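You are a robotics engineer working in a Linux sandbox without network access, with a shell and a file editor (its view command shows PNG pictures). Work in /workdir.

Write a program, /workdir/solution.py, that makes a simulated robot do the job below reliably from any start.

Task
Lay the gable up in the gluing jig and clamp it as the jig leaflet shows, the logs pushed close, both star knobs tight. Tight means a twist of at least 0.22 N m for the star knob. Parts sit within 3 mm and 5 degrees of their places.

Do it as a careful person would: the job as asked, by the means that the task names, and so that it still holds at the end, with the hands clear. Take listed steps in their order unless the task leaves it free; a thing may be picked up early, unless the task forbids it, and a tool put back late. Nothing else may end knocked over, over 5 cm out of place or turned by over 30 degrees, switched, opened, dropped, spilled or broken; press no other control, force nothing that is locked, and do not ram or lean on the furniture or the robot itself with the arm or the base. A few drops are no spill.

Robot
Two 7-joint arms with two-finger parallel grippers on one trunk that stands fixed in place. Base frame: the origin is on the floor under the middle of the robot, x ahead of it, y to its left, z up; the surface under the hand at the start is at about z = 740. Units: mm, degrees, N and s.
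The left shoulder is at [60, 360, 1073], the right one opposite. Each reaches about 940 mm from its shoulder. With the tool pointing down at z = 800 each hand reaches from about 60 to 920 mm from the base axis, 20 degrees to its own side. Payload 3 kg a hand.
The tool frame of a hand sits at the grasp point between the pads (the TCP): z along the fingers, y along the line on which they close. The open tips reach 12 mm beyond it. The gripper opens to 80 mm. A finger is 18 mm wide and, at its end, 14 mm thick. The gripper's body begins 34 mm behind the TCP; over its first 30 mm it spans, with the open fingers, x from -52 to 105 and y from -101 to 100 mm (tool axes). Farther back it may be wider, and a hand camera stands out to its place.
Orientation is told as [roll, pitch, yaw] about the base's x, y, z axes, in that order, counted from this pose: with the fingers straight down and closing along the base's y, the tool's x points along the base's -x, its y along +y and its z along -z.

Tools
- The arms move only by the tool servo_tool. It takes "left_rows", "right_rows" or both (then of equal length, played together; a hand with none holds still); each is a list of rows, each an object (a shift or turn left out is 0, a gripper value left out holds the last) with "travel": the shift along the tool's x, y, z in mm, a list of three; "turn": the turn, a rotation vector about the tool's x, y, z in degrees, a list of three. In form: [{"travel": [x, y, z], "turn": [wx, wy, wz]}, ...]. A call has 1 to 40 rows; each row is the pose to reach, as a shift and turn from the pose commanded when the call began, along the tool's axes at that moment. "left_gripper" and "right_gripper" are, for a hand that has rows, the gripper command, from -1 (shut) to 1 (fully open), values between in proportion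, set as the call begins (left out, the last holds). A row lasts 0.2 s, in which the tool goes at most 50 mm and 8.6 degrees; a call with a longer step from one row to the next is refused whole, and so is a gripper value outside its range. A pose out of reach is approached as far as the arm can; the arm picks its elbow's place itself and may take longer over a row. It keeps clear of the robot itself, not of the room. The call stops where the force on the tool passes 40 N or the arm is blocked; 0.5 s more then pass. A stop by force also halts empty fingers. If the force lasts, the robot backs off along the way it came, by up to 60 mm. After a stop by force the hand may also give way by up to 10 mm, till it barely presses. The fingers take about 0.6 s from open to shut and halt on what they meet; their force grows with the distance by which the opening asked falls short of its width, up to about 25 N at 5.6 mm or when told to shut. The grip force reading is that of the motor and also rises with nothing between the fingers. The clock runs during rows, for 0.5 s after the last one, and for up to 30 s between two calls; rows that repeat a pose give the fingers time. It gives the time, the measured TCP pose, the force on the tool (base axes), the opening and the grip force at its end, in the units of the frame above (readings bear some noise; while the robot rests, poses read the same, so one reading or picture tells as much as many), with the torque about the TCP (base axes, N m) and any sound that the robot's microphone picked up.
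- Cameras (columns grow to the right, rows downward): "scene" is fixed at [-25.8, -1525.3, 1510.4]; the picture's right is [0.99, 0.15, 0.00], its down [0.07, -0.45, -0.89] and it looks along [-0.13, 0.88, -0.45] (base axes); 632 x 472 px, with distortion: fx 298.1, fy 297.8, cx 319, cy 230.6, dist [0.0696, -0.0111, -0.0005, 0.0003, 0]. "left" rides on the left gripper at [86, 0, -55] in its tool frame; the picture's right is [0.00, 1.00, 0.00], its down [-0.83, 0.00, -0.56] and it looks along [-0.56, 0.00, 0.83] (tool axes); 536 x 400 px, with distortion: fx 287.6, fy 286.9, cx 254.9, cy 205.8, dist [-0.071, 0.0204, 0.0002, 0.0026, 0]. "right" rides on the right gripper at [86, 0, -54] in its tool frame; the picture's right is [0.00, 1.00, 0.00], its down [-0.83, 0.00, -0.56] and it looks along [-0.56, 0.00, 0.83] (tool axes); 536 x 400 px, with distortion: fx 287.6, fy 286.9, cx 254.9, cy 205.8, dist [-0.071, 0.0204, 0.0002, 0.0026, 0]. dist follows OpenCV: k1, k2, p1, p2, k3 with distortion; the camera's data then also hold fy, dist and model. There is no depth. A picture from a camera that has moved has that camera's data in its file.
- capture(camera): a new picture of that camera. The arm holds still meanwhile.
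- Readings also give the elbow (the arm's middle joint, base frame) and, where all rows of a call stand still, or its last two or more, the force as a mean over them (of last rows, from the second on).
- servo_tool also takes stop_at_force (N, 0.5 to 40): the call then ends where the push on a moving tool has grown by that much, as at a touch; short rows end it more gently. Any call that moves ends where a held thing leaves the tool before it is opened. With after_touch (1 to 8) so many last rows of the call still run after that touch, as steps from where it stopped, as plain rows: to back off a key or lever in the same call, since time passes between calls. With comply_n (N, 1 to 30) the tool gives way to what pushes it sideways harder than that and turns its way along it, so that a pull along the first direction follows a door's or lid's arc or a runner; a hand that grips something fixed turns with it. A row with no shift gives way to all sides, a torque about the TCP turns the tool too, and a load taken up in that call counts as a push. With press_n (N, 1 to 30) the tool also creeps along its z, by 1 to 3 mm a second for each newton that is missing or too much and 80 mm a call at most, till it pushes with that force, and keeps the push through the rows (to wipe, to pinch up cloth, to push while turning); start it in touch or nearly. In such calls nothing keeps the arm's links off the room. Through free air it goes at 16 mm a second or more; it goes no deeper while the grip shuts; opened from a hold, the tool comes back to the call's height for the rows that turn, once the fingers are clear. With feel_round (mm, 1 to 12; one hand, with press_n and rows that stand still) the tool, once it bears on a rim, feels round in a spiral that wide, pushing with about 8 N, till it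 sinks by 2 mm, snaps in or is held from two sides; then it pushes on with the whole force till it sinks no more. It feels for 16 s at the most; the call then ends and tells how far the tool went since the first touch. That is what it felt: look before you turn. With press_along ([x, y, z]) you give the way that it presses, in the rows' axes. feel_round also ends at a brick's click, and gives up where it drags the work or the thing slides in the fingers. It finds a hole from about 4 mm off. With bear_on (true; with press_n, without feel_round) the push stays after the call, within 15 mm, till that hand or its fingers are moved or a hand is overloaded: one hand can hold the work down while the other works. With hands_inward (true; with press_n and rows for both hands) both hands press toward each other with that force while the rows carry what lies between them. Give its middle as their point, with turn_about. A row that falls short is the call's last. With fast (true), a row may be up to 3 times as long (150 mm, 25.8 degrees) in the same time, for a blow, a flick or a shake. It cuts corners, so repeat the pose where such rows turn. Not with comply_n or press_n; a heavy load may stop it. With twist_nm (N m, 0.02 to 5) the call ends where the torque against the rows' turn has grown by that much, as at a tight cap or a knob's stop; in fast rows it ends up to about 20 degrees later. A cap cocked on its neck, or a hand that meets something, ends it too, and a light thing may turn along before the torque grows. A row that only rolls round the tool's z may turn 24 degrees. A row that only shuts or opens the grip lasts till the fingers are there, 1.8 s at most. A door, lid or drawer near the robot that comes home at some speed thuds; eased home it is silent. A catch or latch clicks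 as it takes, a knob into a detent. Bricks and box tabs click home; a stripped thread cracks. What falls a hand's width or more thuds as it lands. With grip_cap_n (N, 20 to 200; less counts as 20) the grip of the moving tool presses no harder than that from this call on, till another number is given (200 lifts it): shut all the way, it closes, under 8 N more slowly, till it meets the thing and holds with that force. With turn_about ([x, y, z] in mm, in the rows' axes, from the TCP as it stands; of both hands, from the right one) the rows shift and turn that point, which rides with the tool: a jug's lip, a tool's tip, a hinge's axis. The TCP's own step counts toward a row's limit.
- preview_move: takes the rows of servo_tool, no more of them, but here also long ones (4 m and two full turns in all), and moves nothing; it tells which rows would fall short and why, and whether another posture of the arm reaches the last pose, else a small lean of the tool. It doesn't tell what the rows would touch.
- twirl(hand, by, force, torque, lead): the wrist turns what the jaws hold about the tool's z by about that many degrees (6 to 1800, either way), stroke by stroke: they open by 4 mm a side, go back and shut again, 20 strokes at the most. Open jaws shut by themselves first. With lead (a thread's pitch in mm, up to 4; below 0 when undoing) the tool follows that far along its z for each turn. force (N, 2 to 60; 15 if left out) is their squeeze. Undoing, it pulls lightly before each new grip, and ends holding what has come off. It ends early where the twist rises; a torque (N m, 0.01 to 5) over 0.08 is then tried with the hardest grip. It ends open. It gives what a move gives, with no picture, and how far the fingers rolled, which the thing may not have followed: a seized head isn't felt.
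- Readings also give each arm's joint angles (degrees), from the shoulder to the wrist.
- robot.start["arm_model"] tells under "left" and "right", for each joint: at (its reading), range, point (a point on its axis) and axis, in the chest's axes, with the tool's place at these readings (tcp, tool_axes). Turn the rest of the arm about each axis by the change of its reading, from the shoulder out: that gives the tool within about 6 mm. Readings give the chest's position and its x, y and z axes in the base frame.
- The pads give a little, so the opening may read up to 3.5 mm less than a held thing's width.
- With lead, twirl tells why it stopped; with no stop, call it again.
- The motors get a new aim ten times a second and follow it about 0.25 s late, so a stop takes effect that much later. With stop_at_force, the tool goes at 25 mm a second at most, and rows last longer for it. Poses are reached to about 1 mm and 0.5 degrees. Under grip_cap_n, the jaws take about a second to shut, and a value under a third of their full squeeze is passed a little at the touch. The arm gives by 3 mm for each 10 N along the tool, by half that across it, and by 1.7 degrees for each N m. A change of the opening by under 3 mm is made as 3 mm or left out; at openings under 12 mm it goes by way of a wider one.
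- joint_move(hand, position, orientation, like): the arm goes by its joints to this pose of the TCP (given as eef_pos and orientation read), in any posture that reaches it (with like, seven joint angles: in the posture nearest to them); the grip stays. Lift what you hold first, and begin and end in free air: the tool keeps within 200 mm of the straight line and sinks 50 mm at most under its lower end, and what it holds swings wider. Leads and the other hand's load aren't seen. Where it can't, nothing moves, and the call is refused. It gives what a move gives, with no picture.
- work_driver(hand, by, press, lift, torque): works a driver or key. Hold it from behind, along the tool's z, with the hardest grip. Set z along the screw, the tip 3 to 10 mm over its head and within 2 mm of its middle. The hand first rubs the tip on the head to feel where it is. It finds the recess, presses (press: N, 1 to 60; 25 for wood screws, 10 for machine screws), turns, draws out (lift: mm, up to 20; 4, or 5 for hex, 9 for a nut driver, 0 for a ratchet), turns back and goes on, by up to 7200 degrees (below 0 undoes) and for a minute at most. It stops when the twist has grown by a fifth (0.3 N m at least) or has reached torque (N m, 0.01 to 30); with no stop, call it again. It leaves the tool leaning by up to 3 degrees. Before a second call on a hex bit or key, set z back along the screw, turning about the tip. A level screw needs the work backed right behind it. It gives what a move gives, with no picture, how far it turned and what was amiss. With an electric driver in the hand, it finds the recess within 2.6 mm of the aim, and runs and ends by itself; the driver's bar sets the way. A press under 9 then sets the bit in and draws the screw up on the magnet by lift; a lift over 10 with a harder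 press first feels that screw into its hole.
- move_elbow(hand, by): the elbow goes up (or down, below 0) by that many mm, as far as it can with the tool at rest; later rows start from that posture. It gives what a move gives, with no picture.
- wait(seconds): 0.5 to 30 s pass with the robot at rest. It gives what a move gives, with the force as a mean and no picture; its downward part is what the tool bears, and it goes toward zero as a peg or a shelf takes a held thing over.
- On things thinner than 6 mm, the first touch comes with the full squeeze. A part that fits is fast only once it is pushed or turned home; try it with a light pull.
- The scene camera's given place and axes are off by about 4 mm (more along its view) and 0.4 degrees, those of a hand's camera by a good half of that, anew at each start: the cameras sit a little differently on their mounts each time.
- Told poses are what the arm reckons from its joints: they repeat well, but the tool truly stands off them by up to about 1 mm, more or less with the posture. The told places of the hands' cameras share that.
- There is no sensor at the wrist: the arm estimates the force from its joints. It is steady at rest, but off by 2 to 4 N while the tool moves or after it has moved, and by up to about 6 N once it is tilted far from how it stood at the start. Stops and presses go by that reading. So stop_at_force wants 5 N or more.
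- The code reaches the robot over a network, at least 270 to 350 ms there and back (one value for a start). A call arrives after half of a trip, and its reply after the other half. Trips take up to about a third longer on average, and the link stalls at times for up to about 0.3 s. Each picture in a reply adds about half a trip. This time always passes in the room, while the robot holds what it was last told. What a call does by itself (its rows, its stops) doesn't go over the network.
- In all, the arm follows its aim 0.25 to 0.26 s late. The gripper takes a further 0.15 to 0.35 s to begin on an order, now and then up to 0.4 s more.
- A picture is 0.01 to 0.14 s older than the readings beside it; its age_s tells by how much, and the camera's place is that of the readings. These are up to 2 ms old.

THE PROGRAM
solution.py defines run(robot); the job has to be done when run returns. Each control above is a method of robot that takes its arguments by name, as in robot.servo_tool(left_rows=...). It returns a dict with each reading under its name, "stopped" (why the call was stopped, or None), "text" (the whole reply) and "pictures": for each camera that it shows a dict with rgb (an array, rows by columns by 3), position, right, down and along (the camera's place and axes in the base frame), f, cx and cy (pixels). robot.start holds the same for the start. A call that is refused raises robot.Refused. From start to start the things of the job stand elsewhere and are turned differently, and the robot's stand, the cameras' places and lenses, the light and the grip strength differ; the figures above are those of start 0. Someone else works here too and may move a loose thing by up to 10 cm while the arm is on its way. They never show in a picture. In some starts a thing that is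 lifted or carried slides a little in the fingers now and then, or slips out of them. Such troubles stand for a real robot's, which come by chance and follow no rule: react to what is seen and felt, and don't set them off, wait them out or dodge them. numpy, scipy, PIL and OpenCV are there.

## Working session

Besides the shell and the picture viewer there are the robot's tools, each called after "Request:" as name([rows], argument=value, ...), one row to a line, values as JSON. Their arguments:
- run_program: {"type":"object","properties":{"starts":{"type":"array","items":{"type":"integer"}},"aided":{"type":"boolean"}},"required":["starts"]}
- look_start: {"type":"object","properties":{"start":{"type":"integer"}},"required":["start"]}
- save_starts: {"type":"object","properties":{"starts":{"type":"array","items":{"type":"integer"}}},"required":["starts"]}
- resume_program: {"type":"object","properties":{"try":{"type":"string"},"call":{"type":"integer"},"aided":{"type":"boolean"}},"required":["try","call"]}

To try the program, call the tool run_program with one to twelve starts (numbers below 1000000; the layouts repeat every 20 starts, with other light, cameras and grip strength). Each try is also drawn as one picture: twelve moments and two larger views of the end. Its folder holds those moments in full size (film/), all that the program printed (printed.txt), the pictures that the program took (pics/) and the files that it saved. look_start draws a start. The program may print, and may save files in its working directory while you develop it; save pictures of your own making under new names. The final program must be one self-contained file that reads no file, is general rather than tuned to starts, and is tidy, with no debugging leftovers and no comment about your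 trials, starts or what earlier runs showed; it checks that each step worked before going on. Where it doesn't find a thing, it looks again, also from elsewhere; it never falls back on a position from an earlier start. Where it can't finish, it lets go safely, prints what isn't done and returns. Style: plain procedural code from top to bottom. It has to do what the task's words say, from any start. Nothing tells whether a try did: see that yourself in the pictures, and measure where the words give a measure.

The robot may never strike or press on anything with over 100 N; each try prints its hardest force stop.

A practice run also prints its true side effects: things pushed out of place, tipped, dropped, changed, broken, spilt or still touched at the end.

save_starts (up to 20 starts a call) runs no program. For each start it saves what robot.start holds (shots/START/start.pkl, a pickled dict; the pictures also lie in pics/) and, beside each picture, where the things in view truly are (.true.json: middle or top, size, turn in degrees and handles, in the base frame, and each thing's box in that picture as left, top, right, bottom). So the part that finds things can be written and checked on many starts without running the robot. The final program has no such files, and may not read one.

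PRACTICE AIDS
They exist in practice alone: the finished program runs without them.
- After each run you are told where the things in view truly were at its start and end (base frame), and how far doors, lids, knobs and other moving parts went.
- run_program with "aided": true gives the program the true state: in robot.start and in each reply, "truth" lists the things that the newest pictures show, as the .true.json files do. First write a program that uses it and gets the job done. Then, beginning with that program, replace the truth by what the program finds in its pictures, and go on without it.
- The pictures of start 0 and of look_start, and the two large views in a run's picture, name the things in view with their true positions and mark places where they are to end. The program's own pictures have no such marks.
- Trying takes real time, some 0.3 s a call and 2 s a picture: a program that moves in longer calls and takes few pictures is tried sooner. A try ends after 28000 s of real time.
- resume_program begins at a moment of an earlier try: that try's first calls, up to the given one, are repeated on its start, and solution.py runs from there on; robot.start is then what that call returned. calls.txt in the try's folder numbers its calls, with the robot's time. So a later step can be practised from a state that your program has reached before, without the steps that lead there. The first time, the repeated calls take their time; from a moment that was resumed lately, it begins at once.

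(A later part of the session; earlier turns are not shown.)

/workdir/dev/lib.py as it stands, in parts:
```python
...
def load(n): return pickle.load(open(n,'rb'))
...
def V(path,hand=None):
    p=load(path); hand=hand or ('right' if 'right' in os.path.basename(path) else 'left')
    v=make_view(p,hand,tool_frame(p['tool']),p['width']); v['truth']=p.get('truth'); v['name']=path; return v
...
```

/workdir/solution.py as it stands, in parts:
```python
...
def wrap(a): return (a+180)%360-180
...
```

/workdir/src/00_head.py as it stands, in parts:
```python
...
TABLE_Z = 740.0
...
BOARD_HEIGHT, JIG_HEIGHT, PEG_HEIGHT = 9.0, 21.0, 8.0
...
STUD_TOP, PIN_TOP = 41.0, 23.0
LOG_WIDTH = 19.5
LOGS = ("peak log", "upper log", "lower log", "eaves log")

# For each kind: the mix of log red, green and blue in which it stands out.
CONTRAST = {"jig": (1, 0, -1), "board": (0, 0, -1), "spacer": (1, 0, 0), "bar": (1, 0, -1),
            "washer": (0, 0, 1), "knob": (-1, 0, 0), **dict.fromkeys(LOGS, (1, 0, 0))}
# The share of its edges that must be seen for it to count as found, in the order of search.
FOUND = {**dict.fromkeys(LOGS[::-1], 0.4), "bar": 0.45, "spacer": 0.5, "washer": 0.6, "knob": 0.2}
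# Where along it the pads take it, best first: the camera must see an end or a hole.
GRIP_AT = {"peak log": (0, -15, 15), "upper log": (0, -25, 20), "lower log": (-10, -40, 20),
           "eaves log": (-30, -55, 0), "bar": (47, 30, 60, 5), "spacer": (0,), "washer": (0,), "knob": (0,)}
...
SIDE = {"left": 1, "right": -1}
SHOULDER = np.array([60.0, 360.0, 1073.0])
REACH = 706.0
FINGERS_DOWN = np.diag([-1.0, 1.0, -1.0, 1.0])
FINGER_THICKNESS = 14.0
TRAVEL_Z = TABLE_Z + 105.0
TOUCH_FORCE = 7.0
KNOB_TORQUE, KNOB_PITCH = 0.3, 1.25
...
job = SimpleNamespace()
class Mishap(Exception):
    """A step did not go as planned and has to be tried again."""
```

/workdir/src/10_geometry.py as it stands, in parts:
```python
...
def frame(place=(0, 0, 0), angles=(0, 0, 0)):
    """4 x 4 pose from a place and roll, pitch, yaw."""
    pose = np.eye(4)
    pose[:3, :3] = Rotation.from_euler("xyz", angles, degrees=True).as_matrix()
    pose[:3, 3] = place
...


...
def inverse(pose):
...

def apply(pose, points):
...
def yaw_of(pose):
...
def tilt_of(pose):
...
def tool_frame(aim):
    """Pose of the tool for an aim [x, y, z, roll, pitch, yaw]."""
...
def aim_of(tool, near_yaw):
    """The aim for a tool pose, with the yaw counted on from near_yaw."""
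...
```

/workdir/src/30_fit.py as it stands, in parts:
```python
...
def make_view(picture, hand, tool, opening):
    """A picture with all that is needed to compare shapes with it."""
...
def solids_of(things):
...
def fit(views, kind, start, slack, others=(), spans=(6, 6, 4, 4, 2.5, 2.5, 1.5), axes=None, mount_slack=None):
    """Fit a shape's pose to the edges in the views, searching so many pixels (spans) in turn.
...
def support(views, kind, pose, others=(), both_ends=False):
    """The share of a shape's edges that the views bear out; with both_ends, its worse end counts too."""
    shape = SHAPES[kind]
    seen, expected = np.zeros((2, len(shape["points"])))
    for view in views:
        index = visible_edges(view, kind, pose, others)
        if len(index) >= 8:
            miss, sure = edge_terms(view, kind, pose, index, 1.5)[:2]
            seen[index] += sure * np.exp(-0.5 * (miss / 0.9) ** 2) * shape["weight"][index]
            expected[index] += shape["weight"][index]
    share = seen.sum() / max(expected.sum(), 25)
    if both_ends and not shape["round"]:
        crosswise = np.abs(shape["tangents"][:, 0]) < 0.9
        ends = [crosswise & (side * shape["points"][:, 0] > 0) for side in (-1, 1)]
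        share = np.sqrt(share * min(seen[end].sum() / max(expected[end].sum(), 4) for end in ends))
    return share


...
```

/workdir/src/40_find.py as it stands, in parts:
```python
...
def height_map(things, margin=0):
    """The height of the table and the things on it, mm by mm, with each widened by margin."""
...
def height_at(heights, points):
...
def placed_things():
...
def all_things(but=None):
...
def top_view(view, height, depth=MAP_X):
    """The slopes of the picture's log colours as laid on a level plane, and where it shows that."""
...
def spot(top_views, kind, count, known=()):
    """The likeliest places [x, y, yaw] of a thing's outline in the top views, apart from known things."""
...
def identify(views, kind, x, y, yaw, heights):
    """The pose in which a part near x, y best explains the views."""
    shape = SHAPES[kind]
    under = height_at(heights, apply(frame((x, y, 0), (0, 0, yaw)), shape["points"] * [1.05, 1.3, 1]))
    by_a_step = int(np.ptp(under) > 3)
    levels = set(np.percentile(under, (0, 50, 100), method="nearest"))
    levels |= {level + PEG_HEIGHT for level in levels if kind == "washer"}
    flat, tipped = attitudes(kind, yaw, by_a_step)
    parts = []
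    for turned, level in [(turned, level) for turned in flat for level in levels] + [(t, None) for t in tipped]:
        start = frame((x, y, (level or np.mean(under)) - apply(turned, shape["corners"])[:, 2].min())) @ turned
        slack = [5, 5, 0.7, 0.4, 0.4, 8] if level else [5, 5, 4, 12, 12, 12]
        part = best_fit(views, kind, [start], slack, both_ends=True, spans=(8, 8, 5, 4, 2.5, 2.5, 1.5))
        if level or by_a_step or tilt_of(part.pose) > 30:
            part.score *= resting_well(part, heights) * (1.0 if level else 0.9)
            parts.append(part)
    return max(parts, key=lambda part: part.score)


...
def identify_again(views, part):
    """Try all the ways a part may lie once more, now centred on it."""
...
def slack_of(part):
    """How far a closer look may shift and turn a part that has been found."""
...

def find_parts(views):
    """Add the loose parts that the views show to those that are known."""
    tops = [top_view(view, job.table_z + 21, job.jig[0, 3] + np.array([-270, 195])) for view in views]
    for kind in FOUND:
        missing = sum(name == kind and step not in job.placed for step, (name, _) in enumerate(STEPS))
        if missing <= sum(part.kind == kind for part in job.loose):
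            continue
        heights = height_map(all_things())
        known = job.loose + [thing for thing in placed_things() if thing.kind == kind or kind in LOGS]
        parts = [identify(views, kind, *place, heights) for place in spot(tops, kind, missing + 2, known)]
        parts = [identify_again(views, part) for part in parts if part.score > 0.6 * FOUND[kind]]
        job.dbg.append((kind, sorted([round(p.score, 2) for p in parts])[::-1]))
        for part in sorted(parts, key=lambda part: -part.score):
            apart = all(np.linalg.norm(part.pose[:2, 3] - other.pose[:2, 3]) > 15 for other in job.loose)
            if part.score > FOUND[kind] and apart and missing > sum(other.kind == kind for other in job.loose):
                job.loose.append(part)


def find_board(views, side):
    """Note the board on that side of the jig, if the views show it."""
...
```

View /workdir/pics/m.png

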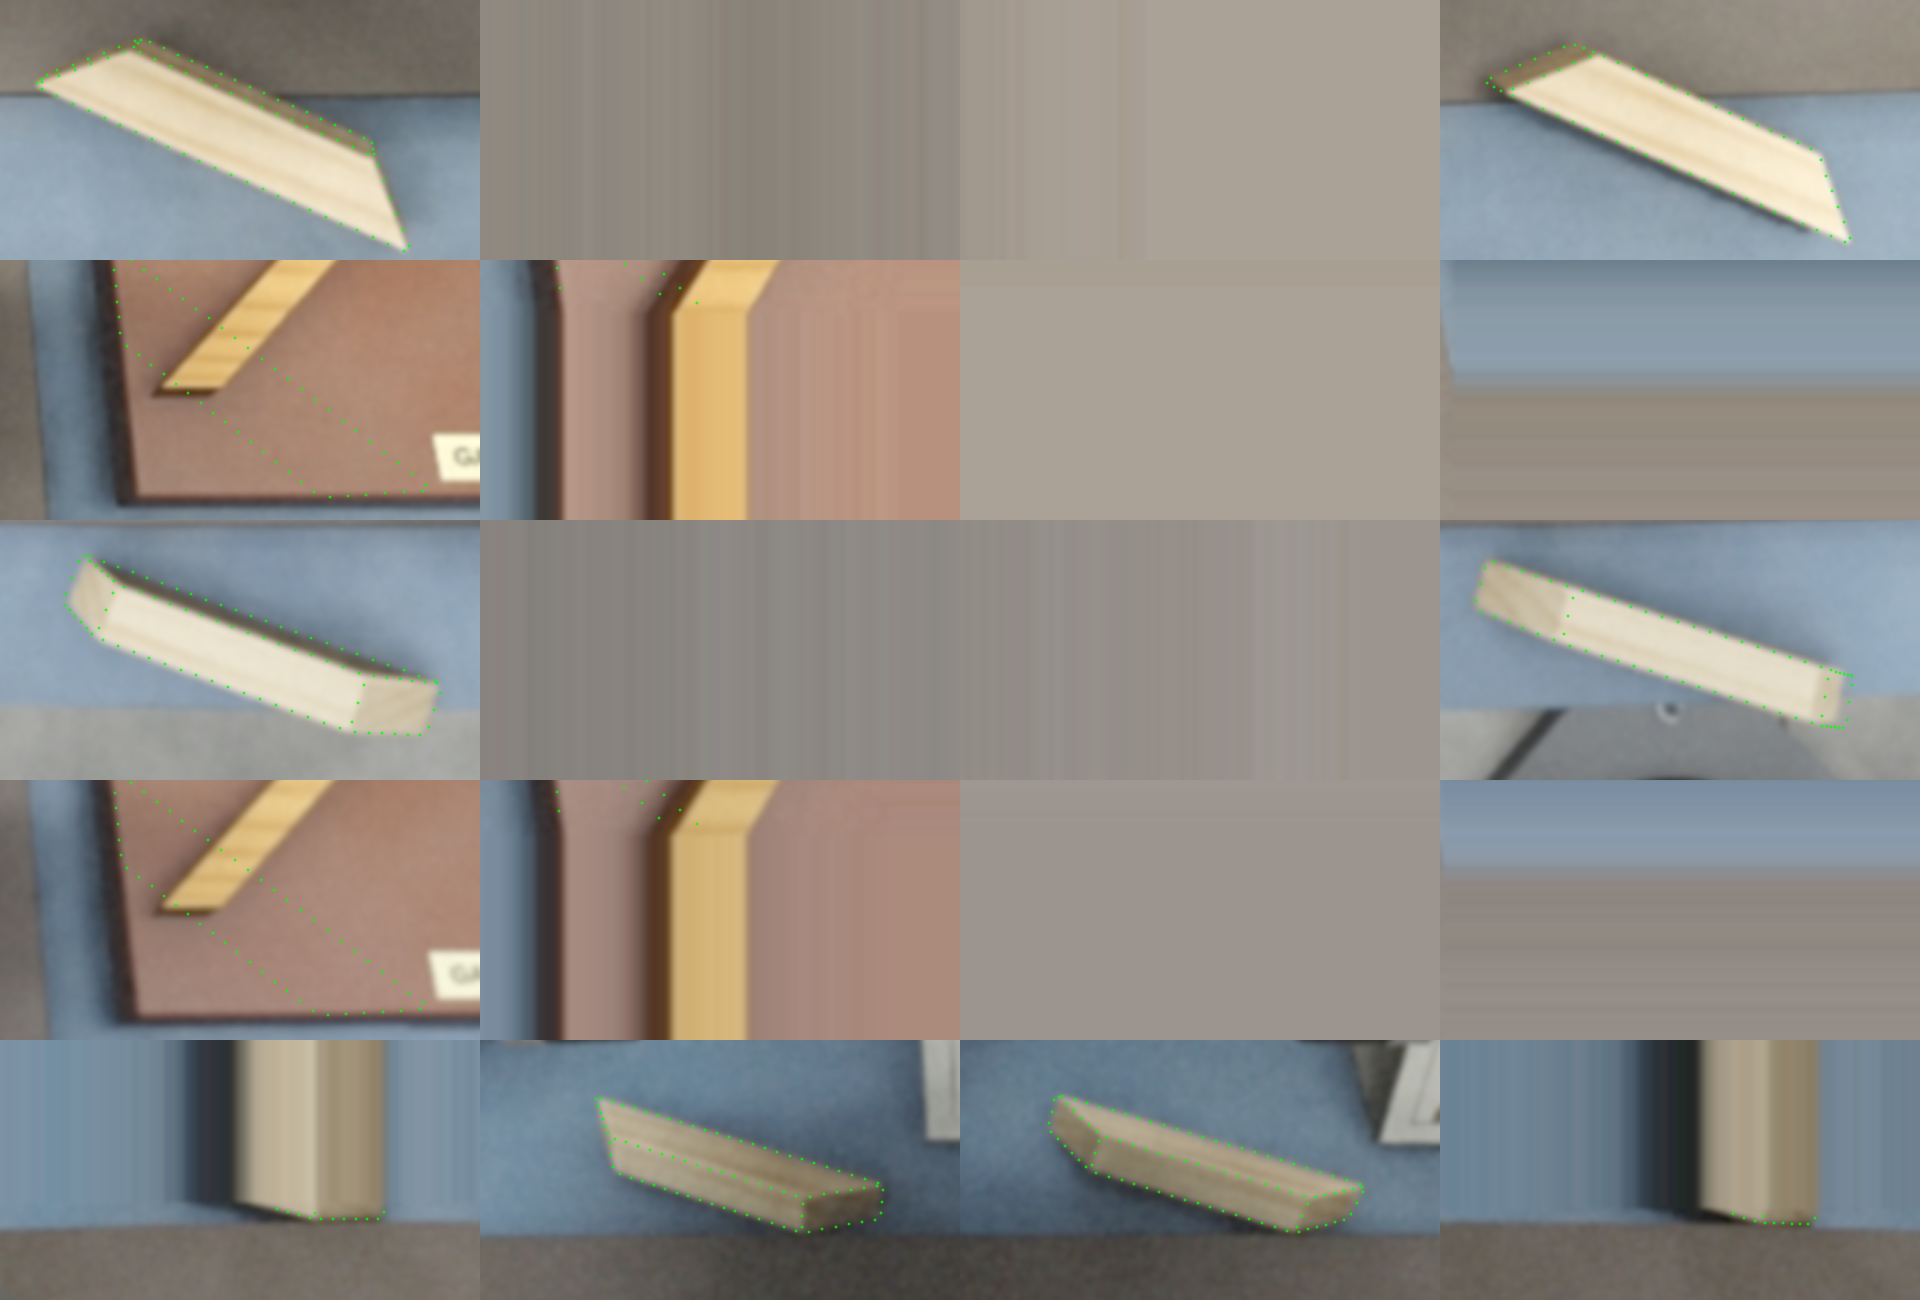

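```bash
cd /workdir && python - <<'E'
s=open('/workdir/src/30_fit.py').read()
s=s.replace('''        ends = [crosswise & (side * shape["points"][:, 0] > 0) for side in (-1, 1)]
        share = np.sqrt(share * min(seen[end].sum() / max(expected[end].sum(), 4) for end in ends))''','''        groups = [~crosswise] + [crosswise & (side * shape["points"][:, 0] > 0) for side in (-1, 1)]
        share = np.sqrt(share * min(seen[group].sum() / max(expected[group].sum(), 4) for group in groups))''')
s=s.replace('both_ends','whole').replace('with whole, its worse end counts too."""','with whole, its weakest side counts too."""')
open('/workdir/src/30_fit.py','w').write(s)
s=open('/workdir/src/40_find.py').read()
s=s.replace('both_ends','whole').replace('''        job.dbg.append((kind, sorted([round(p.score, 2) for p in parts])[::-1]))\n''','')
s=s.replace('''def find_parts(views):
    """Add the loose parts that the views show to those that are known."""''','''def find_parts(views, kinds):
    """Add the loose parts of these kinds that the views show to those that are known."""''').replace('for kind in FOUND:','for kind in kinds:')
open('/workdir/src/40_find.py','w').write(s)
s=open('/workdir/src/00_head.py').read()
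s=s.replace('''# The share of its edges that must be seen for it to count as found, in the order of search.
FOUND = {**dict.fromkeys(LOGS[::-1], 0.4), "bar": 0.45, "spacer": 0.5, "washer": 0.6, "knob": 0.2}''','''# The share of its edges that must be seen for it to count as found.
FOUND = {"bar": 0.35, "spacer": 0.5, "washer": 0.55, "knob": 0.27, **dict.fromkeys(LOGS, 0.33)}''')
s=s.replace('''LOGS = ("peak log", "upper log", "lower log", "eaves log")
''','''LOGS = ("peak log", "upper log", "lower log", "eaves log")
CLAMP_PARTS = ("bar", "washer", "spacer", "knob")
''')
open('/workdir/src/00_head.py','w').write(s)
E
cat > src/50_plan.py <<'E'
# ---------------------------------------------------------------- planning

def shoulder_of(hand):
    return SHOULDER * [1, SIDE[hand], 1]


def stretch(hand, tool):
    """How far the arm has to stretch for a tool pose; its last joint sits 88 mm off the tool's axis."""
    wrist = apply(tool, [0, 0, -207]) - shoulder_of(hand)
    along = wrist @ tool[:3, 2]
    return np.hypot(along, np.linalg.norm(wrist - along * tool[:3, 2]) - 88)


def strain(hand, tool):
    """The aim that gives a tool pose, and how awkward that is for the arm (infinite if out of reach)."""
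    x, y, _ = tool[:3, 3] - shoulder_of(hand)
    bearing = np.degrees(np.arctan2(y, x))
    middle = bearing - 45 * SIDE[hand]
    aim = aim_of(tool, middle)
    length = stretch(hand, tool)
    cost = (0.004 * abs(aim[5] - bearing) + 0.12 * max(abs(aim[5] - middle) - 145, 0)
            + 0.02 * abs(bearing) + 0.1 * max(length - REACH + 15, 0) + 0.03 * tilt_of(tool @ FINGERS_DOWN))
    return aim, cost if length < REACH else np.inf


def within_reach(hand, aim):
    """The aim, drawn toward the shoulder as far as needed."""
    aim = np.array(aim, float)
    while stretch(hand, tool_frame(aim)) > REACH - 10:
        aim[:2] += 0.02 * (shoulder_of(hand)[:2] - aim[:2])
    return aim


def camera_aim(hand, place, pitch):
    """The aim that puts the hand's camera at a place, looking forward and down."""
    aim = np.r_[0, 0, 0, 0, pitch, 0.0]
    aim[:3] = place - apply(tool_frame(aim), [86, 0, -55])
    return within_reach(hand, aim)


def hand_points(opening):
    """Points on the undersides of the fingers, the gripper's body, its camera and the wrist."""
    def patch(x0, x1, y0, y1, z, step):
        xs, ys = (np.linspace(a, b, int(np.ceil((b - a) / step)) + 1) for a, b in ((x0, x1), (y0, y1)))
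        return [[x, y, z] for x in xs for y in ys]

    inner = opening / 2
    finger = (patch(-9, 9, inner, inner + FINGER_THICKNESS, 12, 3.5) + patch(-9, 9, inner + 15, inner + 15, 2, 6)
              + patch(-10, 10, inner + 17, inner + 17, -6, 5) + patch(-11, 11, inner + 22, inner + 27, -18, 6))
    body = (patch(-21, 21, -103, 103, -31, 7) + patch(-54, -25, -21, 21, -40, 7) + patch(70, 110, -46, 46, -44, 8)
            + patch(-62, 62, -62, 62, -110, 62) + patch(-75, 75, -75, 75, -220, 75))
    return np.vstack([finger, np.array(finger) * [1, -1, 1], body])


def rise_needed(heights, points):
    return max(float(np.max(height_at(heights, points) + 1.0 - points[:, 2])), 0.0)


def intrusion(points):
    """How far points reach into the room behind the jig, where the leaflets lean back."""
    return max(float(np.max(points[:, 0] - 0.72 * (points[:, 2] - job.table_z))) - job.bench[0] - 300, 0.0)


def on_edge(kind, pose):
    return not SHAPES[kind]["round"] and abs(pose[2, 1]) > 0.8


def grips(part):
    """Ways to take a part: tool poses, each with the line that the pads are to cover and a cost."""
    shape = SHAPES[part.kind]
    foot, top = shape["span"]
    pose = part.pose @ frame((0, 0, (foot + top) / 2))
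    width, half = np.ptp(shape["outline"][:, 1]), (top - foot) / 2
    if on_edge(part.kind, pose):
        pose, width, half = pose @ frame(angles=(-90 * np.sign(pose[2, 1]), 0, 0)), 2 * half, width / 2
    leaning = tilt_of(pose) > 5
    pitches = (0, 12, -12, 24, -24) + tuple(range(-180, 180, 12) if leaning else ())
    for rank, offset in enumerate(GRIP_AT[part.kind]):
        line = apply(pose, np.linspace([offset, 0, -half], [offset, 0, half], 15))
        for spin in range(0, 360, 15 if shape["round"] else 180):
            for pitch in set(pitches):
                for roll in (0, -7, 7, -14, 14) if leaning and not shape["round"] else (0,):
                    tool = pose @ frame((offset, 0, 0), (roll, pitch, spin)) @ frame((0, 0, 8)) @ FINGERS_DOWN
                    stays_tipped = max(pitch - 28, -50 - pitch, 0)
                    if tool[2, 2] < -0.6:
                        yield tool, line, width, 0.7 * rank + 0.1 * (abs(roll) + min(abs(pitch), 30)) + 0.3 * stays_tipped


def held_pose(kind, tool, pose):
    """A part's pose in the tool frame once the pads have centred it and squared it up."""
    held = inverse(tool) @ pose
    held[1, 3] = 0.0
    if SHAPES[kind]["round"]:
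        across = np.array([0.0, 1.0, 0.0]) - held[1, 2] * held[:3, 2]
    else:
        across = held[:3, 1 + np.argmax(np.abs(held[1, 1:3]))]
    across = across * np.sign(across[1]) / np.linalg.norm(across)
    held[:3, :3] = Rotation.align_vectors([[0, 1, 0]], [across])[0].as_matrix() @ held[:3, :3]
    return held


def plan_placing(hand, kind, held, place, heights):
    """The best aim for holding a part at its place, and its cost (infinite if there is none)."""
    best = None, np.inf
    if kind == "knob" and held[2, 2] > -np.cos(np.radians(5)):
        return best
    points = hand_points(np.ptp(SHAPES[kind]["outline"][:, 1]) + 7)
    for spin in range(0, 360, 15) if SHAPES[kind]["round"] else [0]:
        tool = place @ frame(angles=(0, 0, spin)) @ inverse(held)
        aim, cost = strain(hand, tool)
        cost += 0.1 * intrusion(apply(tool, points))
        if cost < best[1] and tool[2, 2] < -0.75 and rise_needed(heights, apply(tool, points)) < 2 + 5 * (kind == "washer"):
            best = aim, cost
    return best


def plan_grasp(part, step, hands=tuple(SIDE)):
    """The best way to take a part, counting how it can then be put in its place."""
    others = all_things(but=part)
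    rooms = [(7.0, height_map(others, 4), 0.0), (2.5, height_map(others, 1), 2.5)]
    options = []
    for ideal, line, width, cost in grips(part):
        for gap, heights, cramped in rooms:
            points = apply(ideal, hand_points(width + 2 * gap))
            tool = frame((0, 0, rise_needed(heights, points))) @ ideal
            x, _, z = apply(inverse(tool), line).T
            covered = np.mean((np.abs(x) < 8.5) & (z > -5.5) & (z < 12))
            for hand in hands if covered > 0.05 else ():
                aim, awkward = strain(hand, tool)
                failures = sum(np.abs(aim - failed).max() < 10 for failed in job.failed_aims)
                total = cost + cramped + awkward + 25 * max(0.7 - covered, 0) + 0.15 * intrusion(points) + 4 * failures
                options.append(SimpleNamespace(hand=hand, aim=aim, tool=tool, width=width, opening=width + 2 * gap,
                                               shallow=covered < 0.35, cost=total))
    best, heights = None, height_map(others, 1)
    for option in sorted(options, key=lambda option: option.cost):
        if option.cost >= (np.inf if best is None else best.cost):
            break
        held = held_pose(part.kind, option.tool, part.pose)
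        option.cost += min(plan_placing(option.hand, part.kind, held, set_down_pose(step), heights)[1], 14)
        if best is None or option.cost < best.cost:
            best = option
    if best is None:
        raise Mishap(f"the {part.kind} cannot be reached")
    return best


def set_down_pose(step):
    """Where a step's part is let go: a log short of its place, to leave room for the finger."""
    kind, place = STEPS[step]
    return job.jig @ frame((-23 * (kind in LOGS), 0, 0)) @ place


def plan_setting_aside(hand, kind, held):
    """The aim that stands a held part as upright as can be on the free table before the jig."""
    heights = height_map(all_things(), 10)
    shape, options = SHAPES[kind], []
    points = hand_points(np.ptp(shape["outline"][:, 1]) + 20)
    for y in (0, -60, 60, -120, 120):
        for yaw in (0, 90, -90) if shape["round"] else (90, -90):
            for pitch in range(-30, 54, 3):
                tool = tool_frame([0, 0, 0, 0, pitch, yaw])
                pose = tool @ held
                lowest = apply(pose, shape["corners"])[:, 2].min()
                shift = frame(job.bench + [-pose[0, 3], y - pose[1, 3], -lowest])
                drop = max(rise_needed(heights, apply(shift @ tool, points)),
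                           rise_needed(heights, apply(shift @ pose, shape["points"])) - 1)
                aim, cost = strain(hand, frame((0, 0, drop)) @ shift @ tool)
                slant = tilt_of(pose) if shape["round"] else np.degrees(np.arcsin(abs(pose[2, 0])))
                options.append((cost + 0.2 * slant + drop + 0.01 * abs(y), aim))
    return min(options, key=lambda option: option[0])[1]
E
cat > src/60_move.py <<'E'
# ---------------------------------------------------------------- moving and looking

def told_aim(hand):
    """The hand's pose as read, with the yaw counted on through the wrist's whole range."""
    aim = np.r_[job.reply[f"{hand}_eef_pos"], job.reply[f"{hand}_orientation"]].astype(float)
    joints = job.reply[f"{hand}_joint angles"]
    near = (joints[6] - joints[0] - joints[2]) * SIDE[hand]
    aim[5] = near + wrap(aim[5] - near)
    return aim


def opening_of(hand):
    return job.reply[f"{hand}_gripper_width"]


def raised(aim, by):
    return np.asarray(aim, float) + [0, 0, by, 0, 0, 0]


def play(hand, aims, opening=None, **options):
    """Send one call of rows through the aims, and tell whether it was stopped."""
    back = inverse(tool_frame(job.aim[hand]))
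    steps = [back @ tool_frame(aim) for aim in aims]
    options[f"{hand}_rows"] = [{"travel": step[:3, 3].tolist(),
                                "turn": Rotation.from_matrix(step[:3, :3]).as_rotvec(degrees=True).tolist()}
                               for step in steps]
    if opening is not None:
        options[f"{hand}_gripper"] = float(np.clip(opening / 40 - 1, -1, 1))
    job.reply = job.robot.servo_tool(**options)
    error = told_aim(hand) - aims[-1]
    on_course = not job.reply["stopped"] and np.abs(error).max() < 2.5 and "press_n" not in options
    job.aim[hand] = aims[-1] + 0.2 * error if on_course else told_aim(hand)
    if job.held and opening is None and opening_of(hand) < job.held.width - 5:
        kind, job.held = job.held.kind, None
        raise Mishap(f"the {kind} slipped out of the fingers")
    return bool(job.reply["stopped"])


def glide(hand, *goals, opening=None, pace=45.0):
    """Move through free air, easing into and out of each goal."""
    aims, here = [], job.aim[hand]
    for goal in goals:
        change = goal - here
        if np.abs(change).max() > 0.05 or not aims:
            count = int(np.ceil(max(np.linalg.norm(change[:3]) / pace, np.linalg.norm(change[3:]) / 7.5))) + 1
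            shares = np.r_[0.5, np.ones(max(count - 2, 0)), 0.5]
            aims += [here + change * share for share in np.cumsum(shares) / shares.sum()]
        here = goal
    for first in range(0, len(aims), 40):
        if play(hand, aims[first:first + 40], opening if first == 0 else None):
            raise Mishap(f"the {hand} hand was stopped on its way: {job.reply['stopped'][:90]}")


def creep(hand, *goals, pace=2.0):
    """Move slowly through the goals till something is touched, and tell whether it was."""
    aims, here = [], job.aim[hand]
    for goal in goals:
        count = max(int(np.ceil(np.linalg.norm((goal - here)[:3]) / pace)), 1)
        aims += list(np.linspace(here, goal, count + 1)[1:])
        here = goal
    return any(play(hand, aims[first:first + 40], stop_at_force=TOUCH_FORCE) for first in range(0, len(aims), 40))


def set_jaws(hand, opening):
    play(hand, [job.aim[hand]], opening)


def travel(hand, goal, opening=None):
    """Rise clear of everything, cross over, turning well away from the leaflets, and come down."""
    level = TRAVEL_Z
    for aim in (job.aim[hand], goal) if job.held else ():
        corners = apply(tool_frame(aim) @ job.held.pose, SHAPES[job.held.kind]["corners"])
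        level = max(level, aim[2] - corners[:, 2].min() + job.table_z + 88)
    ends = [np.r_[aim[:2], max(aim[2], level), aim[3:]] for aim in (job.aim[hand], goal)]
    if abs(ends[0][5] - ends[1][5]) > 15:
        ends[1:1] = [np.r_[min(aim[0], job.bench[0] + 235 + 0.7 * (aim[2] - TRAVEL_Z)), aim[1:]] for aim in ends]
    glide(hand, *ends, goal, opening=opening)


def park(hand):
    travel(hand, np.array([400.0, 450.0 * SIDE[hand], 1050.0, 0, 0, 0]), 80)


def use(hand):
    """Make room for this hand by parking the other one."""
    if job.hand not in (None, hand):
        park(job.hand)
    job.hand = hand


def look(hand):
    picture = job.robot.capture(camera=hand)["pictures"][hand]
    return make_view(picture, hand, tool_frame(told_aim(hand)), opening_of(hand))


def look_from(hand, aim):
    travel(hand, within_reach(hand, aim), 80)
    return look(hand)
E
cat > src/70_steps.py <<'E'
# ---------------------------------------------------------------- looking round

def find_jig(hand):
    """Find the jig from high up, trying several viewpoints."""
    for x, y in ((540, 0), (440, -150), (440, 150), (620, -200), (620, 200)):
        view = look_from(hand, [x, y, 1060, 0, 15, 0])
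        level = job.table_z + JIG_HEIGHT
        starts = [frame((x, y, level), (0, 0, yaw + turn))
                  for x, y, yaw in spot([top_view(view, level)], "jig", 3) for turn in (0, 180)]
        if starts:
            jig = best_fit([view], "jig", starts, [9, 9, 5, 0.1, 0.1, 4], spans=(9, 9, 6, 6, 4, 4, 2.5, 1.5))
            if jig.score > 0.3:
                job.jig = frame((*jig.pose[:2, 3], level), (0, 0, yaw_of(jig.pose)))
                return
    raise Mishap("the jig was not found")


def calibrate(hand):
    """Find how the hand's camera sits on its mount, from views of the jig with the hand turned."""
    x, y = job.jig[:2, 3]
    aims = [[x, y, job.table_z + 190, 0, 25, 0]] + [[x, y, job.table_z + 130, 0, 0, -turn * SIDE[hand]] for turn in (0, 90, 180)]
    views = [look_from(hand, aim) for aim in aims]
    job.mount[hand] = np.eye(4)
    pose = fit(views, "jig", job.jig, [3, 3, 1, 0.1, 0.1, 2], spans=(12, 12, 8, 8, 6, 6, 4, 4, 2.5, 2.5, 1.5, 1.5),
               mount_slack=[2, 2, 5, 0.4, 0.4, 0.4])
    if support(views, "jig", pose) < 0.45:
        raise Mishap("the views of the jig do not agree")
    job.jig = pose
    job.jig_level[hand] = pose[2, 3]


def survey(side, kinds, away, shift):
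    """Look over a stretch of the table on one side of the jig, and note what lies there."""
    hand = "left" if side > 0 else "right"
    use(hand)
    views = []
    for x, y, pitch in ((0, 0, 20), (150, 0, 10), (150, 170, 10), (0, 170, 20)):
        place = job.bench + [x + shift, side * (away + y + shift), 260]
        views.append(look_from(hand, camera_aim(hand, place, pitch)))
    if away > 150:
        find_board(views, side)
    find_parts(views, kinds)


def search(kind):
    """The loose parts of a kind. If none is known, look for them: beside the jig, on it, and beyond."""
    side, kinds = (1, LOGS[::-1]) if kind in LOGS else (-1, CLAMP_PARTS)
    for shift in (0, 45):
        for stretch_side, away in ((side, 240), (side, -85), (-side, 240), (side, 450)):
            parts = [part for part in job.loose if part.kind == kind]
            if parts:
                return parts
            survey(stretch_side, kinds, away, shift)
    raise Mishap(f"the {kind} was not found")


def follow_jig(view, others):
    """Update the jig's pose from one close view, since the jig is loose on the table."""
    start = job.jig.copy()
    start[2, 3] = job.jig_level[view["hand"]]
    jig = best_fit([view], "jig", [start], [4, 4, 0.1, 0.02, 0.02, 3], solids_of(others))
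    if jig.score < 0.3:
        job.jig_lost = True
        raise Mishap("the jig is no longer where it was")
    job.jig = jig.pose


# ---------------------------------------------------------------- taking a part

def look_closer(hand, part):
    """A leaning or poorly seen part gets two close views, one from each side."""
    x, y, z = part.pose[:3, 3]
    views = [look_from(hand, camera_aim(hand, [x - 55, y + aside, z + 165], 10)) for aside in (-65, 65)]
    closer = identify_again(views, part)
    if closer.score < 0.7 * FOUND[part.kind]:
        raise Mishap(f"the {part.kind} is no longer where it was")
    part.pose, part.score, part.views = closer.pose, closer.score, views


def backed_off(grasp, by):
    """The grasp's aim drawn back upward between the pads."""
    closing = grasp.tool[:3, 1]
    return grasp.aim + np.r_[by * (np.array([0, 0, 1]) - closing[2] * closing), 0, 0, 0]


def take(step):
    """Pick up a part for a step; afterwards job.held tells how it sits in the fingers."""
    plans = [(plan_grasp(part, step), part) for part in search(STEPS[step][0])]
    grasp, part = min(plans, key=lambda plan: plan[0].cost - 5 * plan[1].score)
    hand, kind = grasp.hand, part.kind
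    use(hand)
    if tilt_of(part.pose) > 2 or part.score < FOUND[kind] + 0.1:
        look_closer(hand, part)
        grasp = plan_grasp(part, step, [hand])

    # A last look from just above. If the part seems gone but was seen here before as well,
    # the hand's shadow hides it, and the touch and the jaws' width have to tell.
    travel(hand, backed_off(grasp, 48), grasp.opening + 16)
    view = look(hand)
    seen = best_fit([view], kind, [part.pose], slack_of(part), solids_of(all_things(but=part)))
    if seen.score > 0.6 * FOUND[kind]:
        moved = np.linalg.norm(seen.pose[:3, 3] - part.pose[:3, 3]) > 2.5
        part.pose = seen.pose if moved else fit(part.views + [view], kind, part.pose, slack_of(part))
        grasp = plan_grasp(part, step, [hand])
    elif not any(np.linalg.norm(part.pose[:3, 3] - place) < 4 for place in job.doubted):
        job.doubted.append(part.pose[:3, 3])
        raise Mishap(f"the {kind} is no longer where it was")
    if np.abs(backed_off(grasp, 48) - job.aim[hand]).max() > 20:
        travel(hand, backed_off(grasp, 48))

    job.failed_aims.append(grasp.aim)
    glide(hand, backed_off(grasp, 26), opening=grasp.opening, pace=15)
    if creep(hand, backed_off(grasp, -2.5 * grasp.shallow), pace=2.5):
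        if job.aim[hand][2] > grasp.aim[2] + 2.5:
            raise Mishap(f"the fingers met something beside the {kind}")
        glide(hand, raised(job.aim[hand], 0.4))
    set_jaws(hand, 0)
    if not grasp.width - 4.5 < opening_of(hand) < grasp.width + 3:
        raise Mishap(f"the jaws did not close on the {kind}")
    job.failed_aims.pop()
    job.loose = [other for other in job.loose if other is not part]
    job.held = SimpleNamespace(kind=kind, pose=held_pose(kind, tool_frame(told_aim(hand)), part.pose), width=opening_of(hand))
    if kind == "washer" and tilt_of(part.pose) < 5:
        job.pegs.append(SimpleNamespace(kind="peg", pose=part.pose))
    grasp.aim = job.aim[hand]
    glide(hand, backed_off(grasp, 25), pace=10)
    return hand


def look_at_held(hand):
    """Update the held part's pose in the fingers, where it may have slid, and return the view."""
    view, held = look(hand), job.held
    slack = [5, 0.3, 4, 0.3, 7, 15 if held.kind == "knob" else 0.3]
    for slides in ([(0, 0, 0)], [(x, z, pitch) for x in (-9, 0, 9) for z in (0, 6) for pitch in (-22, 0, 22)]):
        starts = [view["tool"] @ frame((x, 0, z + 8), (0, pitch, 0)) @ frame((0, 0, -8)) @ held.pose for x, z, pitch in slides]
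        part = best_fit([view], held.kind, starts, slack, axes=view["tool"], spans=(10, 10, 6, 6, 4, 4, 2.5, 2))
        if part.score > FOUND[held.kind]:
            break
    if part.score > 0.6 * FOUND[held.kind]:
        held.pose = inverse(view["tool"]) @ part.pose
    return view


def let_go(hand, by):
    """Open the jaws a little and rise clear."""
    opening, job.held = opening_of(hand) + by, None
    set_jaws(hand, opening)
    glide(hand, raised(job.aim[hand], 22), pace=12)


def set_aside(hand):
    """Stand the held part on the table, to take it afresh. One that stands on edge is tipped over."""
    kind, held = job.held.kind, job.held.pose
    aim = plan_setting_aside(hand, kind, held)
    travel(hand, raised(aim, 20))
    creep(hand, aim)
    pose = tool_frame(told_aim(hand)) @ held
    let_go(hand, 14)
    if on_edge(kind, pose):
        pose = tip_over(hand, kind, pose)
    part = SimpleNamespace(kind=kind, pose=pose)
    x, y, z = pose[:3, 3]
    views = [look_from(hand, camera_aim(hand, [x - 45, y + aside, z + 190], 15)) for aside in (-65, 65)]
    part = identify_again(views, part)
    if part.score > FOUND[kind]:
        job.loose.append(part)


def tip_over(hand, kind, pose):
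    """Lay a log or bar that stands on edge flat, with one pad sweeping its top round its foot."""
    height, thickness = np.ptp(SHAPES[kind]["outline"][:, 1]), np.ptp(SHAPES[kind]["span"])
    forward = np.sign(pose[2, 1]) * np.sign(pose[0, 2]) * pose[:3, 2] * [1, 1, 0]
    foot = np.r_[pose[:2, 3], job.table_z] + forward * thickness / 2
    aims = []
    for angle in np.radians([0, 15, 30, 45, 60]):
        ahead = (height - 4) * np.sin(angle) - thickness * np.cos(angle)
        above = (height - 4) * np.cos(angle) + thickness * np.sin(angle)
        aims.append(np.r_[foot + forward * (ahead + 32) + [0, 0, above + 12], 0, 0, job.aim[hand][5]])
    first = aims[0] - np.r_[4 * forward, 0, 0, 0]
    glide(hand, raised(first, 20), opening=64)
    creep(hand, first, *aims)
    glide(hand, raised(job.aim[hand], 22), pace=12)
    flat = Rotation.from_rotvec(np.cross([0, 0, 1], forward) * np.pi / 2).as_matrix() @ pose[:3, :3]
    return frame(foot + forward * height / 2 + [0, 0, thickness / 2], (0, 0, yaw_of(flat) + 180 * (flat[2, 2] < 0)))


# ---------------------------------------------------------------- putting it in the jig

def aim_for(hand, step):
    """The aim that holds the part where the step lets go of it, or None if it sits too awkwardly."""
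    heights = height_map(all_things(), 1)
    aim, _ = plan_placing(hand, job.held.kind, job.held.pose, set_down_pose(step), heights)
    if aim is not None:
        aim[2] += rise_needed(heights, apply(tool_frame(aim), hand_points(job.held.width + 7))) * (job.held.kind == "washer")
    return aim


def bring_over(hand, step):
    """Carry the part over its place, look at it and the jig, and return the corrected aim."""
    aim = aim_for(hand, step)
    if aim is None:
        return None
    travel(hand, np.r_[aim[:2], TRAVEL_Z, aim[3:]])
    view = look_at_held(hand)
    follow_jig(view, placed_things() + [SimpleNamespace(kind=job.held.kind, pose=view["tool"] @ job.held.pose)])
    closer = aim_for(hand, step)
    if closer is not None and np.abs(closer - aim).max() > 12:
        travel(hand, np.r_[closer[:2], TRAVEL_Z, closer[3:]])
    return closer


def lay_log(hand, step, aim):
    """Set a log down behind the last one and push it home."""
    glide(hand, np.r_[aim[:2], job.aim[hand][2], aim[3:]], raised(aim, 18), pace=20)
    if creep(hand, aim) and job.aim[hand][2] > aim[2] + 3:
        raise Mishap(f"the {job.held.kind} met something on its way down")
    let_go(hand, 8)
    push_home(hand, step)
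    job.placed[step] = STEPS[step][1]


def push_home(hand, step):
    """Push a log and those before it against the fence with the back of the shut fingers."""
    rear = STEPS[step][1][0, 3] - LOG_WIDTH / 2 - FINGER_THICKNESS
    start, goal = (aim_of(job.jig @ frame((x, 0, 16), (0, 0, -90 * SIDE[hand])) @ FINGERS_DOWN, 0) for x in (rear - 31, rear + 1.2))
    glide(hand, np.r_[start[:2], max(job.aim[hand][2], start[2] + 20), start[3:]], opening=0, pace=25)
    glide(hand, raised(start, 18), pace=25)
    if creep(hand, start, pace=4):
        raise Mishap("the fingers met something behind the logs")
    creep(hand, goal)
    back = goal + 0.2 * (start - goal)
    glide(hand, np.minimum(back, np.r_[job.aim[hand][0] - 4, back[1:]]), raised(back, 30), pace=15)


def thread_on(hand, step, aim):
    """Lower a part over its post; where it catches, feel for the hole. Tell whether it went on."""
    kind = job.held.kind
    foot = STEPS[step][1][2, 3] + SHAPES[kind]["corners"][:, 2].min()
    above_post = (PIN_TOP if kind == "spacer" else STUD_TOP) - foot
    seated = 9.5 if kind == "knob" else 2.5
    glide(hand, np.r_[aim[:2], job.aim[hand][2], aim[3:]], raised(aim, above_post + 6), pace=15)
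    goal = raised(aim, 6 if kind == "knob" else 0)
    for _ in range(2):
        creep(hand, np.r_[job.aim[hand][:2], goal[2:]], pace=1.5)
        if told_aim(hand)[2] < aim[2] + seated:
            break
        down = tool_frame(job.aim[hand])[:3, :3].T @ [0, 0, -1]
        play(hand, [job.aim[hand]] * 3, press_n=8, feel_round=4, press_along=down.tolist())
    view = look_at_held(hand)
    error = inverse(job.jig @ STEPS[step][1]) @ view["tool"] @ job.held.pose
    return np.hypot(*error[:2, 3]) < 3 and error[2, 3] < seated + 3 + 4 * (kind == "washer") and tilt_of(error) < 12


def tighten(hand):
    """Turn the knob under the fingers till the wrist feels the torque."""
    job.held = None
    for _ in range(5):
        job.reply = job.robot.twirl(hand=hand, by=1440, torque=KNOB_TORQUE, lead=KNOB_PITCH)
        job.aim[hand] = told_aim(hand)
        if job.reply["stopped"]:
            break
    tight = "torque asked" in (job.reply["stopped"] or "")
    glide(hand, raised(job.aim[hand], 30), opening=56, pace=12)
    return tight


def put(hand, step):
    """Put the held part in its place, or aside if it has to be taken afresh."""
    kind = job.held.kind
    for _ in range(3):
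        aim = bring_over(hand, step)
        if aim is None:
            break
        if kind in LOGS:
            return lay_log(hand, step, aim)
        if thread_on(hand, step, aim):
            if kind != "knob":
                let_go(hand, 9)
            elif not tighten(hand):
                raise Mishap("the knob did not tighten")
            job.placed[step] = STEPS[step][1]
            return None
        glide(hand, raised(job.aim[hand], 30), pace=10)
    return set_aside(hand)


def misplacement(view, step):
    """How a placed part is seen to sit, in the jig's axes: shift, turn and the share of edges seen."""
    kind, place = STEPS[step]
    others = [thing for other, thing in zip(job.placed, placed_things()) if other != step]
    part = best_fit([view], kind, [job.jig @ place @ frame(angles=(0, 0, turn)) for turn in (0, 30)[:1 + (kind == "knob")]],
                    [3, 3, 0.3, 0.2, 0.2, 15 if kind == "knob" else 3], solids_of(others + [SimpleNamespace(kind="jig", pose=job.jig)]))
    seen = inverse(job.jig) @ part.pose
    return seen[:3, 3] - place[:3, 3], wrap(yaw_of(seen) - yaw_of(place)) * (not SHAPES[kind]["round"]), part.score


def inspect(hand):
    view = look_from(hand, [job.jig[0, 3] - 20, job.jig[1, 3], job.table_z + 160, 0, 10, 0])
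    follow_jig(view, placed_things())
    return view


def check(hand, step):
    """Look whether the step's part sits in its place; a log that stands off is pushed once more."""
    kind = STEPS[step][0]
    for pushes in range(3):
        shift, turn, score = misplacement(inspect(hand), step)
        found = score > 0.7 * FOUND[kind] or kind == "knob"
        if found and np.linalg.norm(shift) < 2.5 and abs(turn) < 3 and (kind not in LOGS or shift[0] > -1.2):
            return
        if kind == "knob":
            return
        if kind not in LOGS or pushes == 2:
            break
        travel(hand, np.r_[job.jig[0, 3] - 100, job.jig[1, 3], TRAVEL_Z, 0, 0, -90 * SIDE[hand]], 0)
        push_home(hand, step)
    del job.placed[step]
    raise Mishap(f"the {kind} does not sit in its place")
E
cat > src/80_run.py <<'E'
# ---------------------------------------------------------------- the job

def start_job(robot):
    job.robot, job.reply = robot, robot.start
    job.aim = {hand: told_aim(hand) for hand in SIDE}
    job.mount = {hand: np.eye(4) for hand in SIDE}
    job.hand = job.held = job.jig = None
    job.table_z, job.jig_level, job.jig_lost = TABLE_Z, {}, False
    job.bench = np.array([400.0, 0.0, TABLE_Z])
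    job.boards, job.pegs, job.loose, job.placed = {}, [], [], {}
    job.failed_aims, job.doubted = [], []


def get_bearings():
    """Find the jig and calibrate both cameras on it. The bench is the free table before the jig."""
    job.hand = "left"
    for hand in ("right", "left"):
        use(hand)
        if hand == "right":
            find_jig(hand)
            job.bench[:2] = job.jig[:2, 3] - [150, 0]
        calibrate(hand)
    job.table_z = job.bench[2] = np.mean(list(job.jig_level.values())) - JIG_HEIGHT


def recover():
    """After a mishap: free the hand, get clear, and forget where the loose parts were."""
    hand = job.hand
    if job.held:
        glide(hand, raised(job.aim[hand], 25), pace=10)
        set_aside(hand)
    elif job.aim[hand][2] < TRAVEL_Z - 5:
        let_go(hand, 8)
    job.loose = []
    if job.jig_lost:
        find_jig(hand)
        job.jig_lost = False


def run(robot):
    start_job(robot)
    in_trouble = False
    for _ in range(40):
        try:
            if in_trouble:
                recover()
            in_trouble = False
            if len(job.jig_level) < 2:
                get_bearings()
            step = min(set(range(len(STEPS))) - set(job.placed))
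            hand = take(step)
            put(hand, step)
            if step in job.placed:
                check(hand, step)
        except (Mishap, robot.Refused) as trouble:
            print(f"Trying again: {trouble}")
            in_trouble = True
        if len(job.placed) == len(STEPS):
            break
    park(job.hand)
    missing = [kind for step, (kind, _) in enumerate(STEPS) if step not in job.placed]
    print("Not done: " + ", ".join(missing) if missing else "The gable is laid up and clamped.")
E
cat > dev/debug.py <<'E'


# ======================= DEBUG =======================
import pickle, time, functools
_LOG = []
def _six(p): return np.round(np.r_[p[:3,3],Rotation.from_matrix(p[:3,:3]).as_euler('xyz',degrees=True)],1).tolist()
def _say(*a):
    with open('trace.txt','a') as f: print('%4.0f #%d'%(job.reply['t'],len(_LOG)),*[np.round(x,1).tolist() if isinstance(x,np.ndarray) else (round(float(x),2) if isinstance(x,(float,np.floating)) else x) for x in a],file=f)
class _Rec:
    def __init__(s,r): s.r=r; s.start=r.start; s.Refused=r.Refused
    def __getattr__(s,n):
        def f(**kw):
            r=getattr(s.r,n)(**kw); _LOG.append(n)
            with open('calls.pkl','ab') as fh: pickle.dump((n,kw,dict(r)),fh)
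            if r.get('stopped') or n=='twirl':
                h=kw.get('hand') or ('left' if 'left_rows' in kw else 'right')
                _say('   stop',n,r[h+'_eef_pos'],'F',r[h+'_contact_force'],'w',r[h+'_gripper_width'],(r.get('stopped') or '')[:110],[l for l in r['text'].split('\n') if l.startswith(('stops','fingers','sound','heard'))])
            elif 'sound' in r.get('text',''): _say('   sound',[l for l in r['text'].split('\n') if 'sound' in l])
            if r.get('truth'): job.truth=r['truth']
            return r
        return f
def _tr(kind):
    return [(t['centre'],t['yaw'],t['tilt']) for t in getattr(job,'truth',[]) if all(w in t['name'] for w in kind.split()) and 'size' in t and 'leaflet' not in t['name']]
def _wrap(name,after):
    g=globals()[name]
    def f(*a,**k):
        try: r=g(*a,**k)
        except Mishap as e:
            if not hasattr(e,'said'): e.said=1; _say('MISHAP in',name,e)
            raise
        after(r,*a); return r
    globals()[name]=f
_wrap('find_jig',lambda r,h:_say('jig',_six(job.jig)))
_wrap('calibrate',lambda r,h:_say('cal',h,_six(job.jig),_six(job.mount[h])))
_wrap('find_parts',lambda r,*a:[_say('  loose',p.kind,_six(p.pose),p.score) for p in list(job.boards.values())+job.loose])
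_wrap('look_closer',lambda r,h,p:_say('closer',p.kind,_six(p.pose),p.score,_tr(p.kind)))
_wrap('plan_grasp',lambda r,p,*a:_say('grasp',p.kind,r.hand,r.aim,'open',r.opening,'cost',r.cost,'shallow'*bool(r.shallow)) if len(a)>1 else None)
_wrap('take',lambda r,s:_say('TOOK',job.held.kind,_six(job.held.pose),'w',job.held.width))
_wrap('look_at_held',lambda r,h:_say('held',_six(job.held.pose),'world',_six(r['tool']@job.held.pose),_tr(job.held.kind)))
_wrap('follow_jig',lambda r,*a:_say('  jig',_six(job.jig),_tr('jig')))
_wrap('misplacement',lambda r,v,s:_say('CHECK',STEPS[s][0],*r))
_wrap('thread_on',lambda r,h,s,a:_say('thread',r,told_aim(h),a))
_wrap('set_aside',lambda r,h:_say('ASIDE',[(p.kind,_six(p.pose),round(p.score,2)) for p in job.loose[-1:]]))
for _n in ('put','check','recover'): _wrap(_n,lambda *a:None)
_bf=best_fit
def best_fit(views,kind,starts,*a,**k):
    r=_bf(views,kind,starts,*a,**k)
    if len(views)==1: _say('     fit',kind,len(starts),r.score,'moved',r.pose[:3,3]-starts[0][:3,3])
    return r
_run=run
def run(robot):
    with open('calls.pkl','wb') as fh: pickle.dump(dict(robot.start),fh)
    open('trace.txt','w').close()
    _run(_Rec(robot)); _say('END cpu',time.process_time())
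E
cat > dev/build.py <<'E'
import glob,sys
s='\n\n'.join(open(f).read().rstrip('\n')+'\n' for f in sorted(glob.glob('/workdir/src/*.py')))
if 'final' not in sys.argv: s+=open('/workdir/dev/debug.py').read()
for a in sys.argv[1:]:
    if a.endswith('.py'): s+='\n'+open(a).read()
compile(s,'solution.py','exec'); open('/workdir/solution.py','w').write(s); print(s.count('\n'),'lines')
E
python dev/build.py; python -m pyflakes solution.py 2>&1 | head
cat > dev/t_plan.py <<'E'
exec(open('/workdir/dev/lib.py').read())
import time
M=load('dev/mounts.pkl')
for (s,h),(m,J) in M.items():
    if len(sys.argv)>1 and h!=sys.argv[1]: continue
    job.mount[h]=m; job.jig=J; job.table_z=J[2,3]-21; job.boards={}; job.pegs=[]; job.loose=[]; job.placed={} if h=='left' else {k:STEPS[k][1] for k in range(4)}
    job.bench=J[:3,3]-[150,0,21]; job.failed_aims=[]
    vs=[V(f'runs/008_start{s}/{h}_sur{k}.pkl') for k in range(4)]
    find_board(vs,1); find_parts(vs,LOGS[::-1] if h=='left' else CLAMP_PARTS)
    for step in (range(4) if h=='left' else range(4,12)):
        t0=time.time(); kind=STEPS[step][0]
        g,p=min([(plan_grasp(p,step),p) for p in job.loose if p.kind==kind],key=lambda x:x[0].cost)
        held=held_pose(kind,g.tool,p.pose); a,c=plan_placing(g.hand,kind,held,set_down_pose(step),height_map(all_things(but=p),1))
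        job.loose=[q for q in job.loose if q is not p]
        if g.cost>3.5 or tilt_of(p.pose)>2 or g.hand!=h: print(s,kind,'T%d'%tilt_of(p.pose),g.hand[0],np.round(g.aim).astype(int).tolist(),'o%d'%g.opening,'c%.1f'%g.cost,'S'*bool(g.shallow),'->',np.round(a).astype(int).tolist() if a is not None else ('aside',np.round(plan_setting_aside(g.hand,kind,held)).astype(int).tolist()),'%.1fs'%(time.time()-t0))
        job.placed[step]=STEPS[step][1]
E
export OMP_NUM_THREADS=1 OPENBLAS_NUM_THREADS=1; python dev/t_plan.py left > /tmp/l.txt & python dev/t_plan.py right > /tmp/r.txt; wait; cat /tmp/l.txt /tmp/r.txt
```

```text
1247 lines
python3.13: No module named pyflakes
23 lower log T0 l [513, 219, 766, 0, 0, 106] o33 c4.5  -> [607, -19, 777, 0, 0, -90] 0.1s
24 lower log T12 l [434, 354, 760, -12, 1, 100] o33 c2.5  -> [557, 130, 778, 0, 0, -90] 0.3s
32 peak log T0 l [726, 284, 765, 0, 0, 89] o33 c4.4  -> [596, 69, 776, 0, 0, -90] 0.1s
33 peak log T10 l [341, 231, 762, 9, 6, -114] o33 c2.2  -> [496, -30, 777, 0, 0, -90] 0.3s
34 peak log T26 l [669, 434, 761, 13, 0, 71] o33 c16.8  -> [496, 135, 777, 0, 0, -90] 0.3s
36 peak log T91 l [419, 276, 763, 1, 0, 72] o28 c15.5  -> ('aside', [470, -30, 760, 0, 0, -90]) 0.2s
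0 spacer T34 r [434, -263, 765, -22, -3, 41] o40 c9.2  -> [696, -9, 779, 0, 24, 90] 0.2s
0 bar T28 r [435, -330, 761, -14, 0, 92] o35 c5.5  -> [675, -14, 792, 0, 0, 0] 0.3s
0 knob T39 r [759, -265, 764, -5, -8, 9] o47 c17.4  -> ('aside', [467, 21, 764, 0, -30, 0]) 0.3s
23 knob T40 r [818, -427, 765, -4, -8, 1] o47 c17.4  -> ('aside', [518, -30, 765, 0, -30, 0]) 0.3s
24 bar T7 l [468, -283, 765, 7, -3, -71] o35 c1.9  -> [675, 155, 789, 0, 0, 0] 0.5s
24 washer T0 l [635, -97, 767, 0, 0, -45] o38 c1.2  -> [654, 155, 797, 0, 0, -15] 0.5s
32 bar T0 l [496, -219, 763, 0, 0, -86] o35 c1.7  -> [676, 105, 789, 0, 0, 0] 0.1s
32 bar T0 r [436, -341, 762, 0, 0, -88] o35 c13.7 S -> [675, 35, 797, 0, 0, 0] 0.1s
33 bar T10 r [372, -225, 770, -9, -5, 61] o35 c1.6  -> [575, -64, 790, 0, 0, 0] 0.4s
34 spacer T28 r [355, -124, 761, -8, -28, 18] o40 c2.5  -> [597, 86, 777, 0, 0, 45] 0.3s
34 bar T0 l [408, -217, 763, 0, 0, -90] o35 c2.0  -> [576, 86, 790, 0, 0, 0] 0.1s
34 washer T0 l [537, -99, 768, 0, 0, -46] o38 c1.4  -> [555, 156, 797, 0, 0, -15] 0.5s
18 spacer T26 r [627, -443, 761, 9, 25, -71] o40 c1.8  -> [696, -15, 776, 0, 0, 30] 0.3s
```

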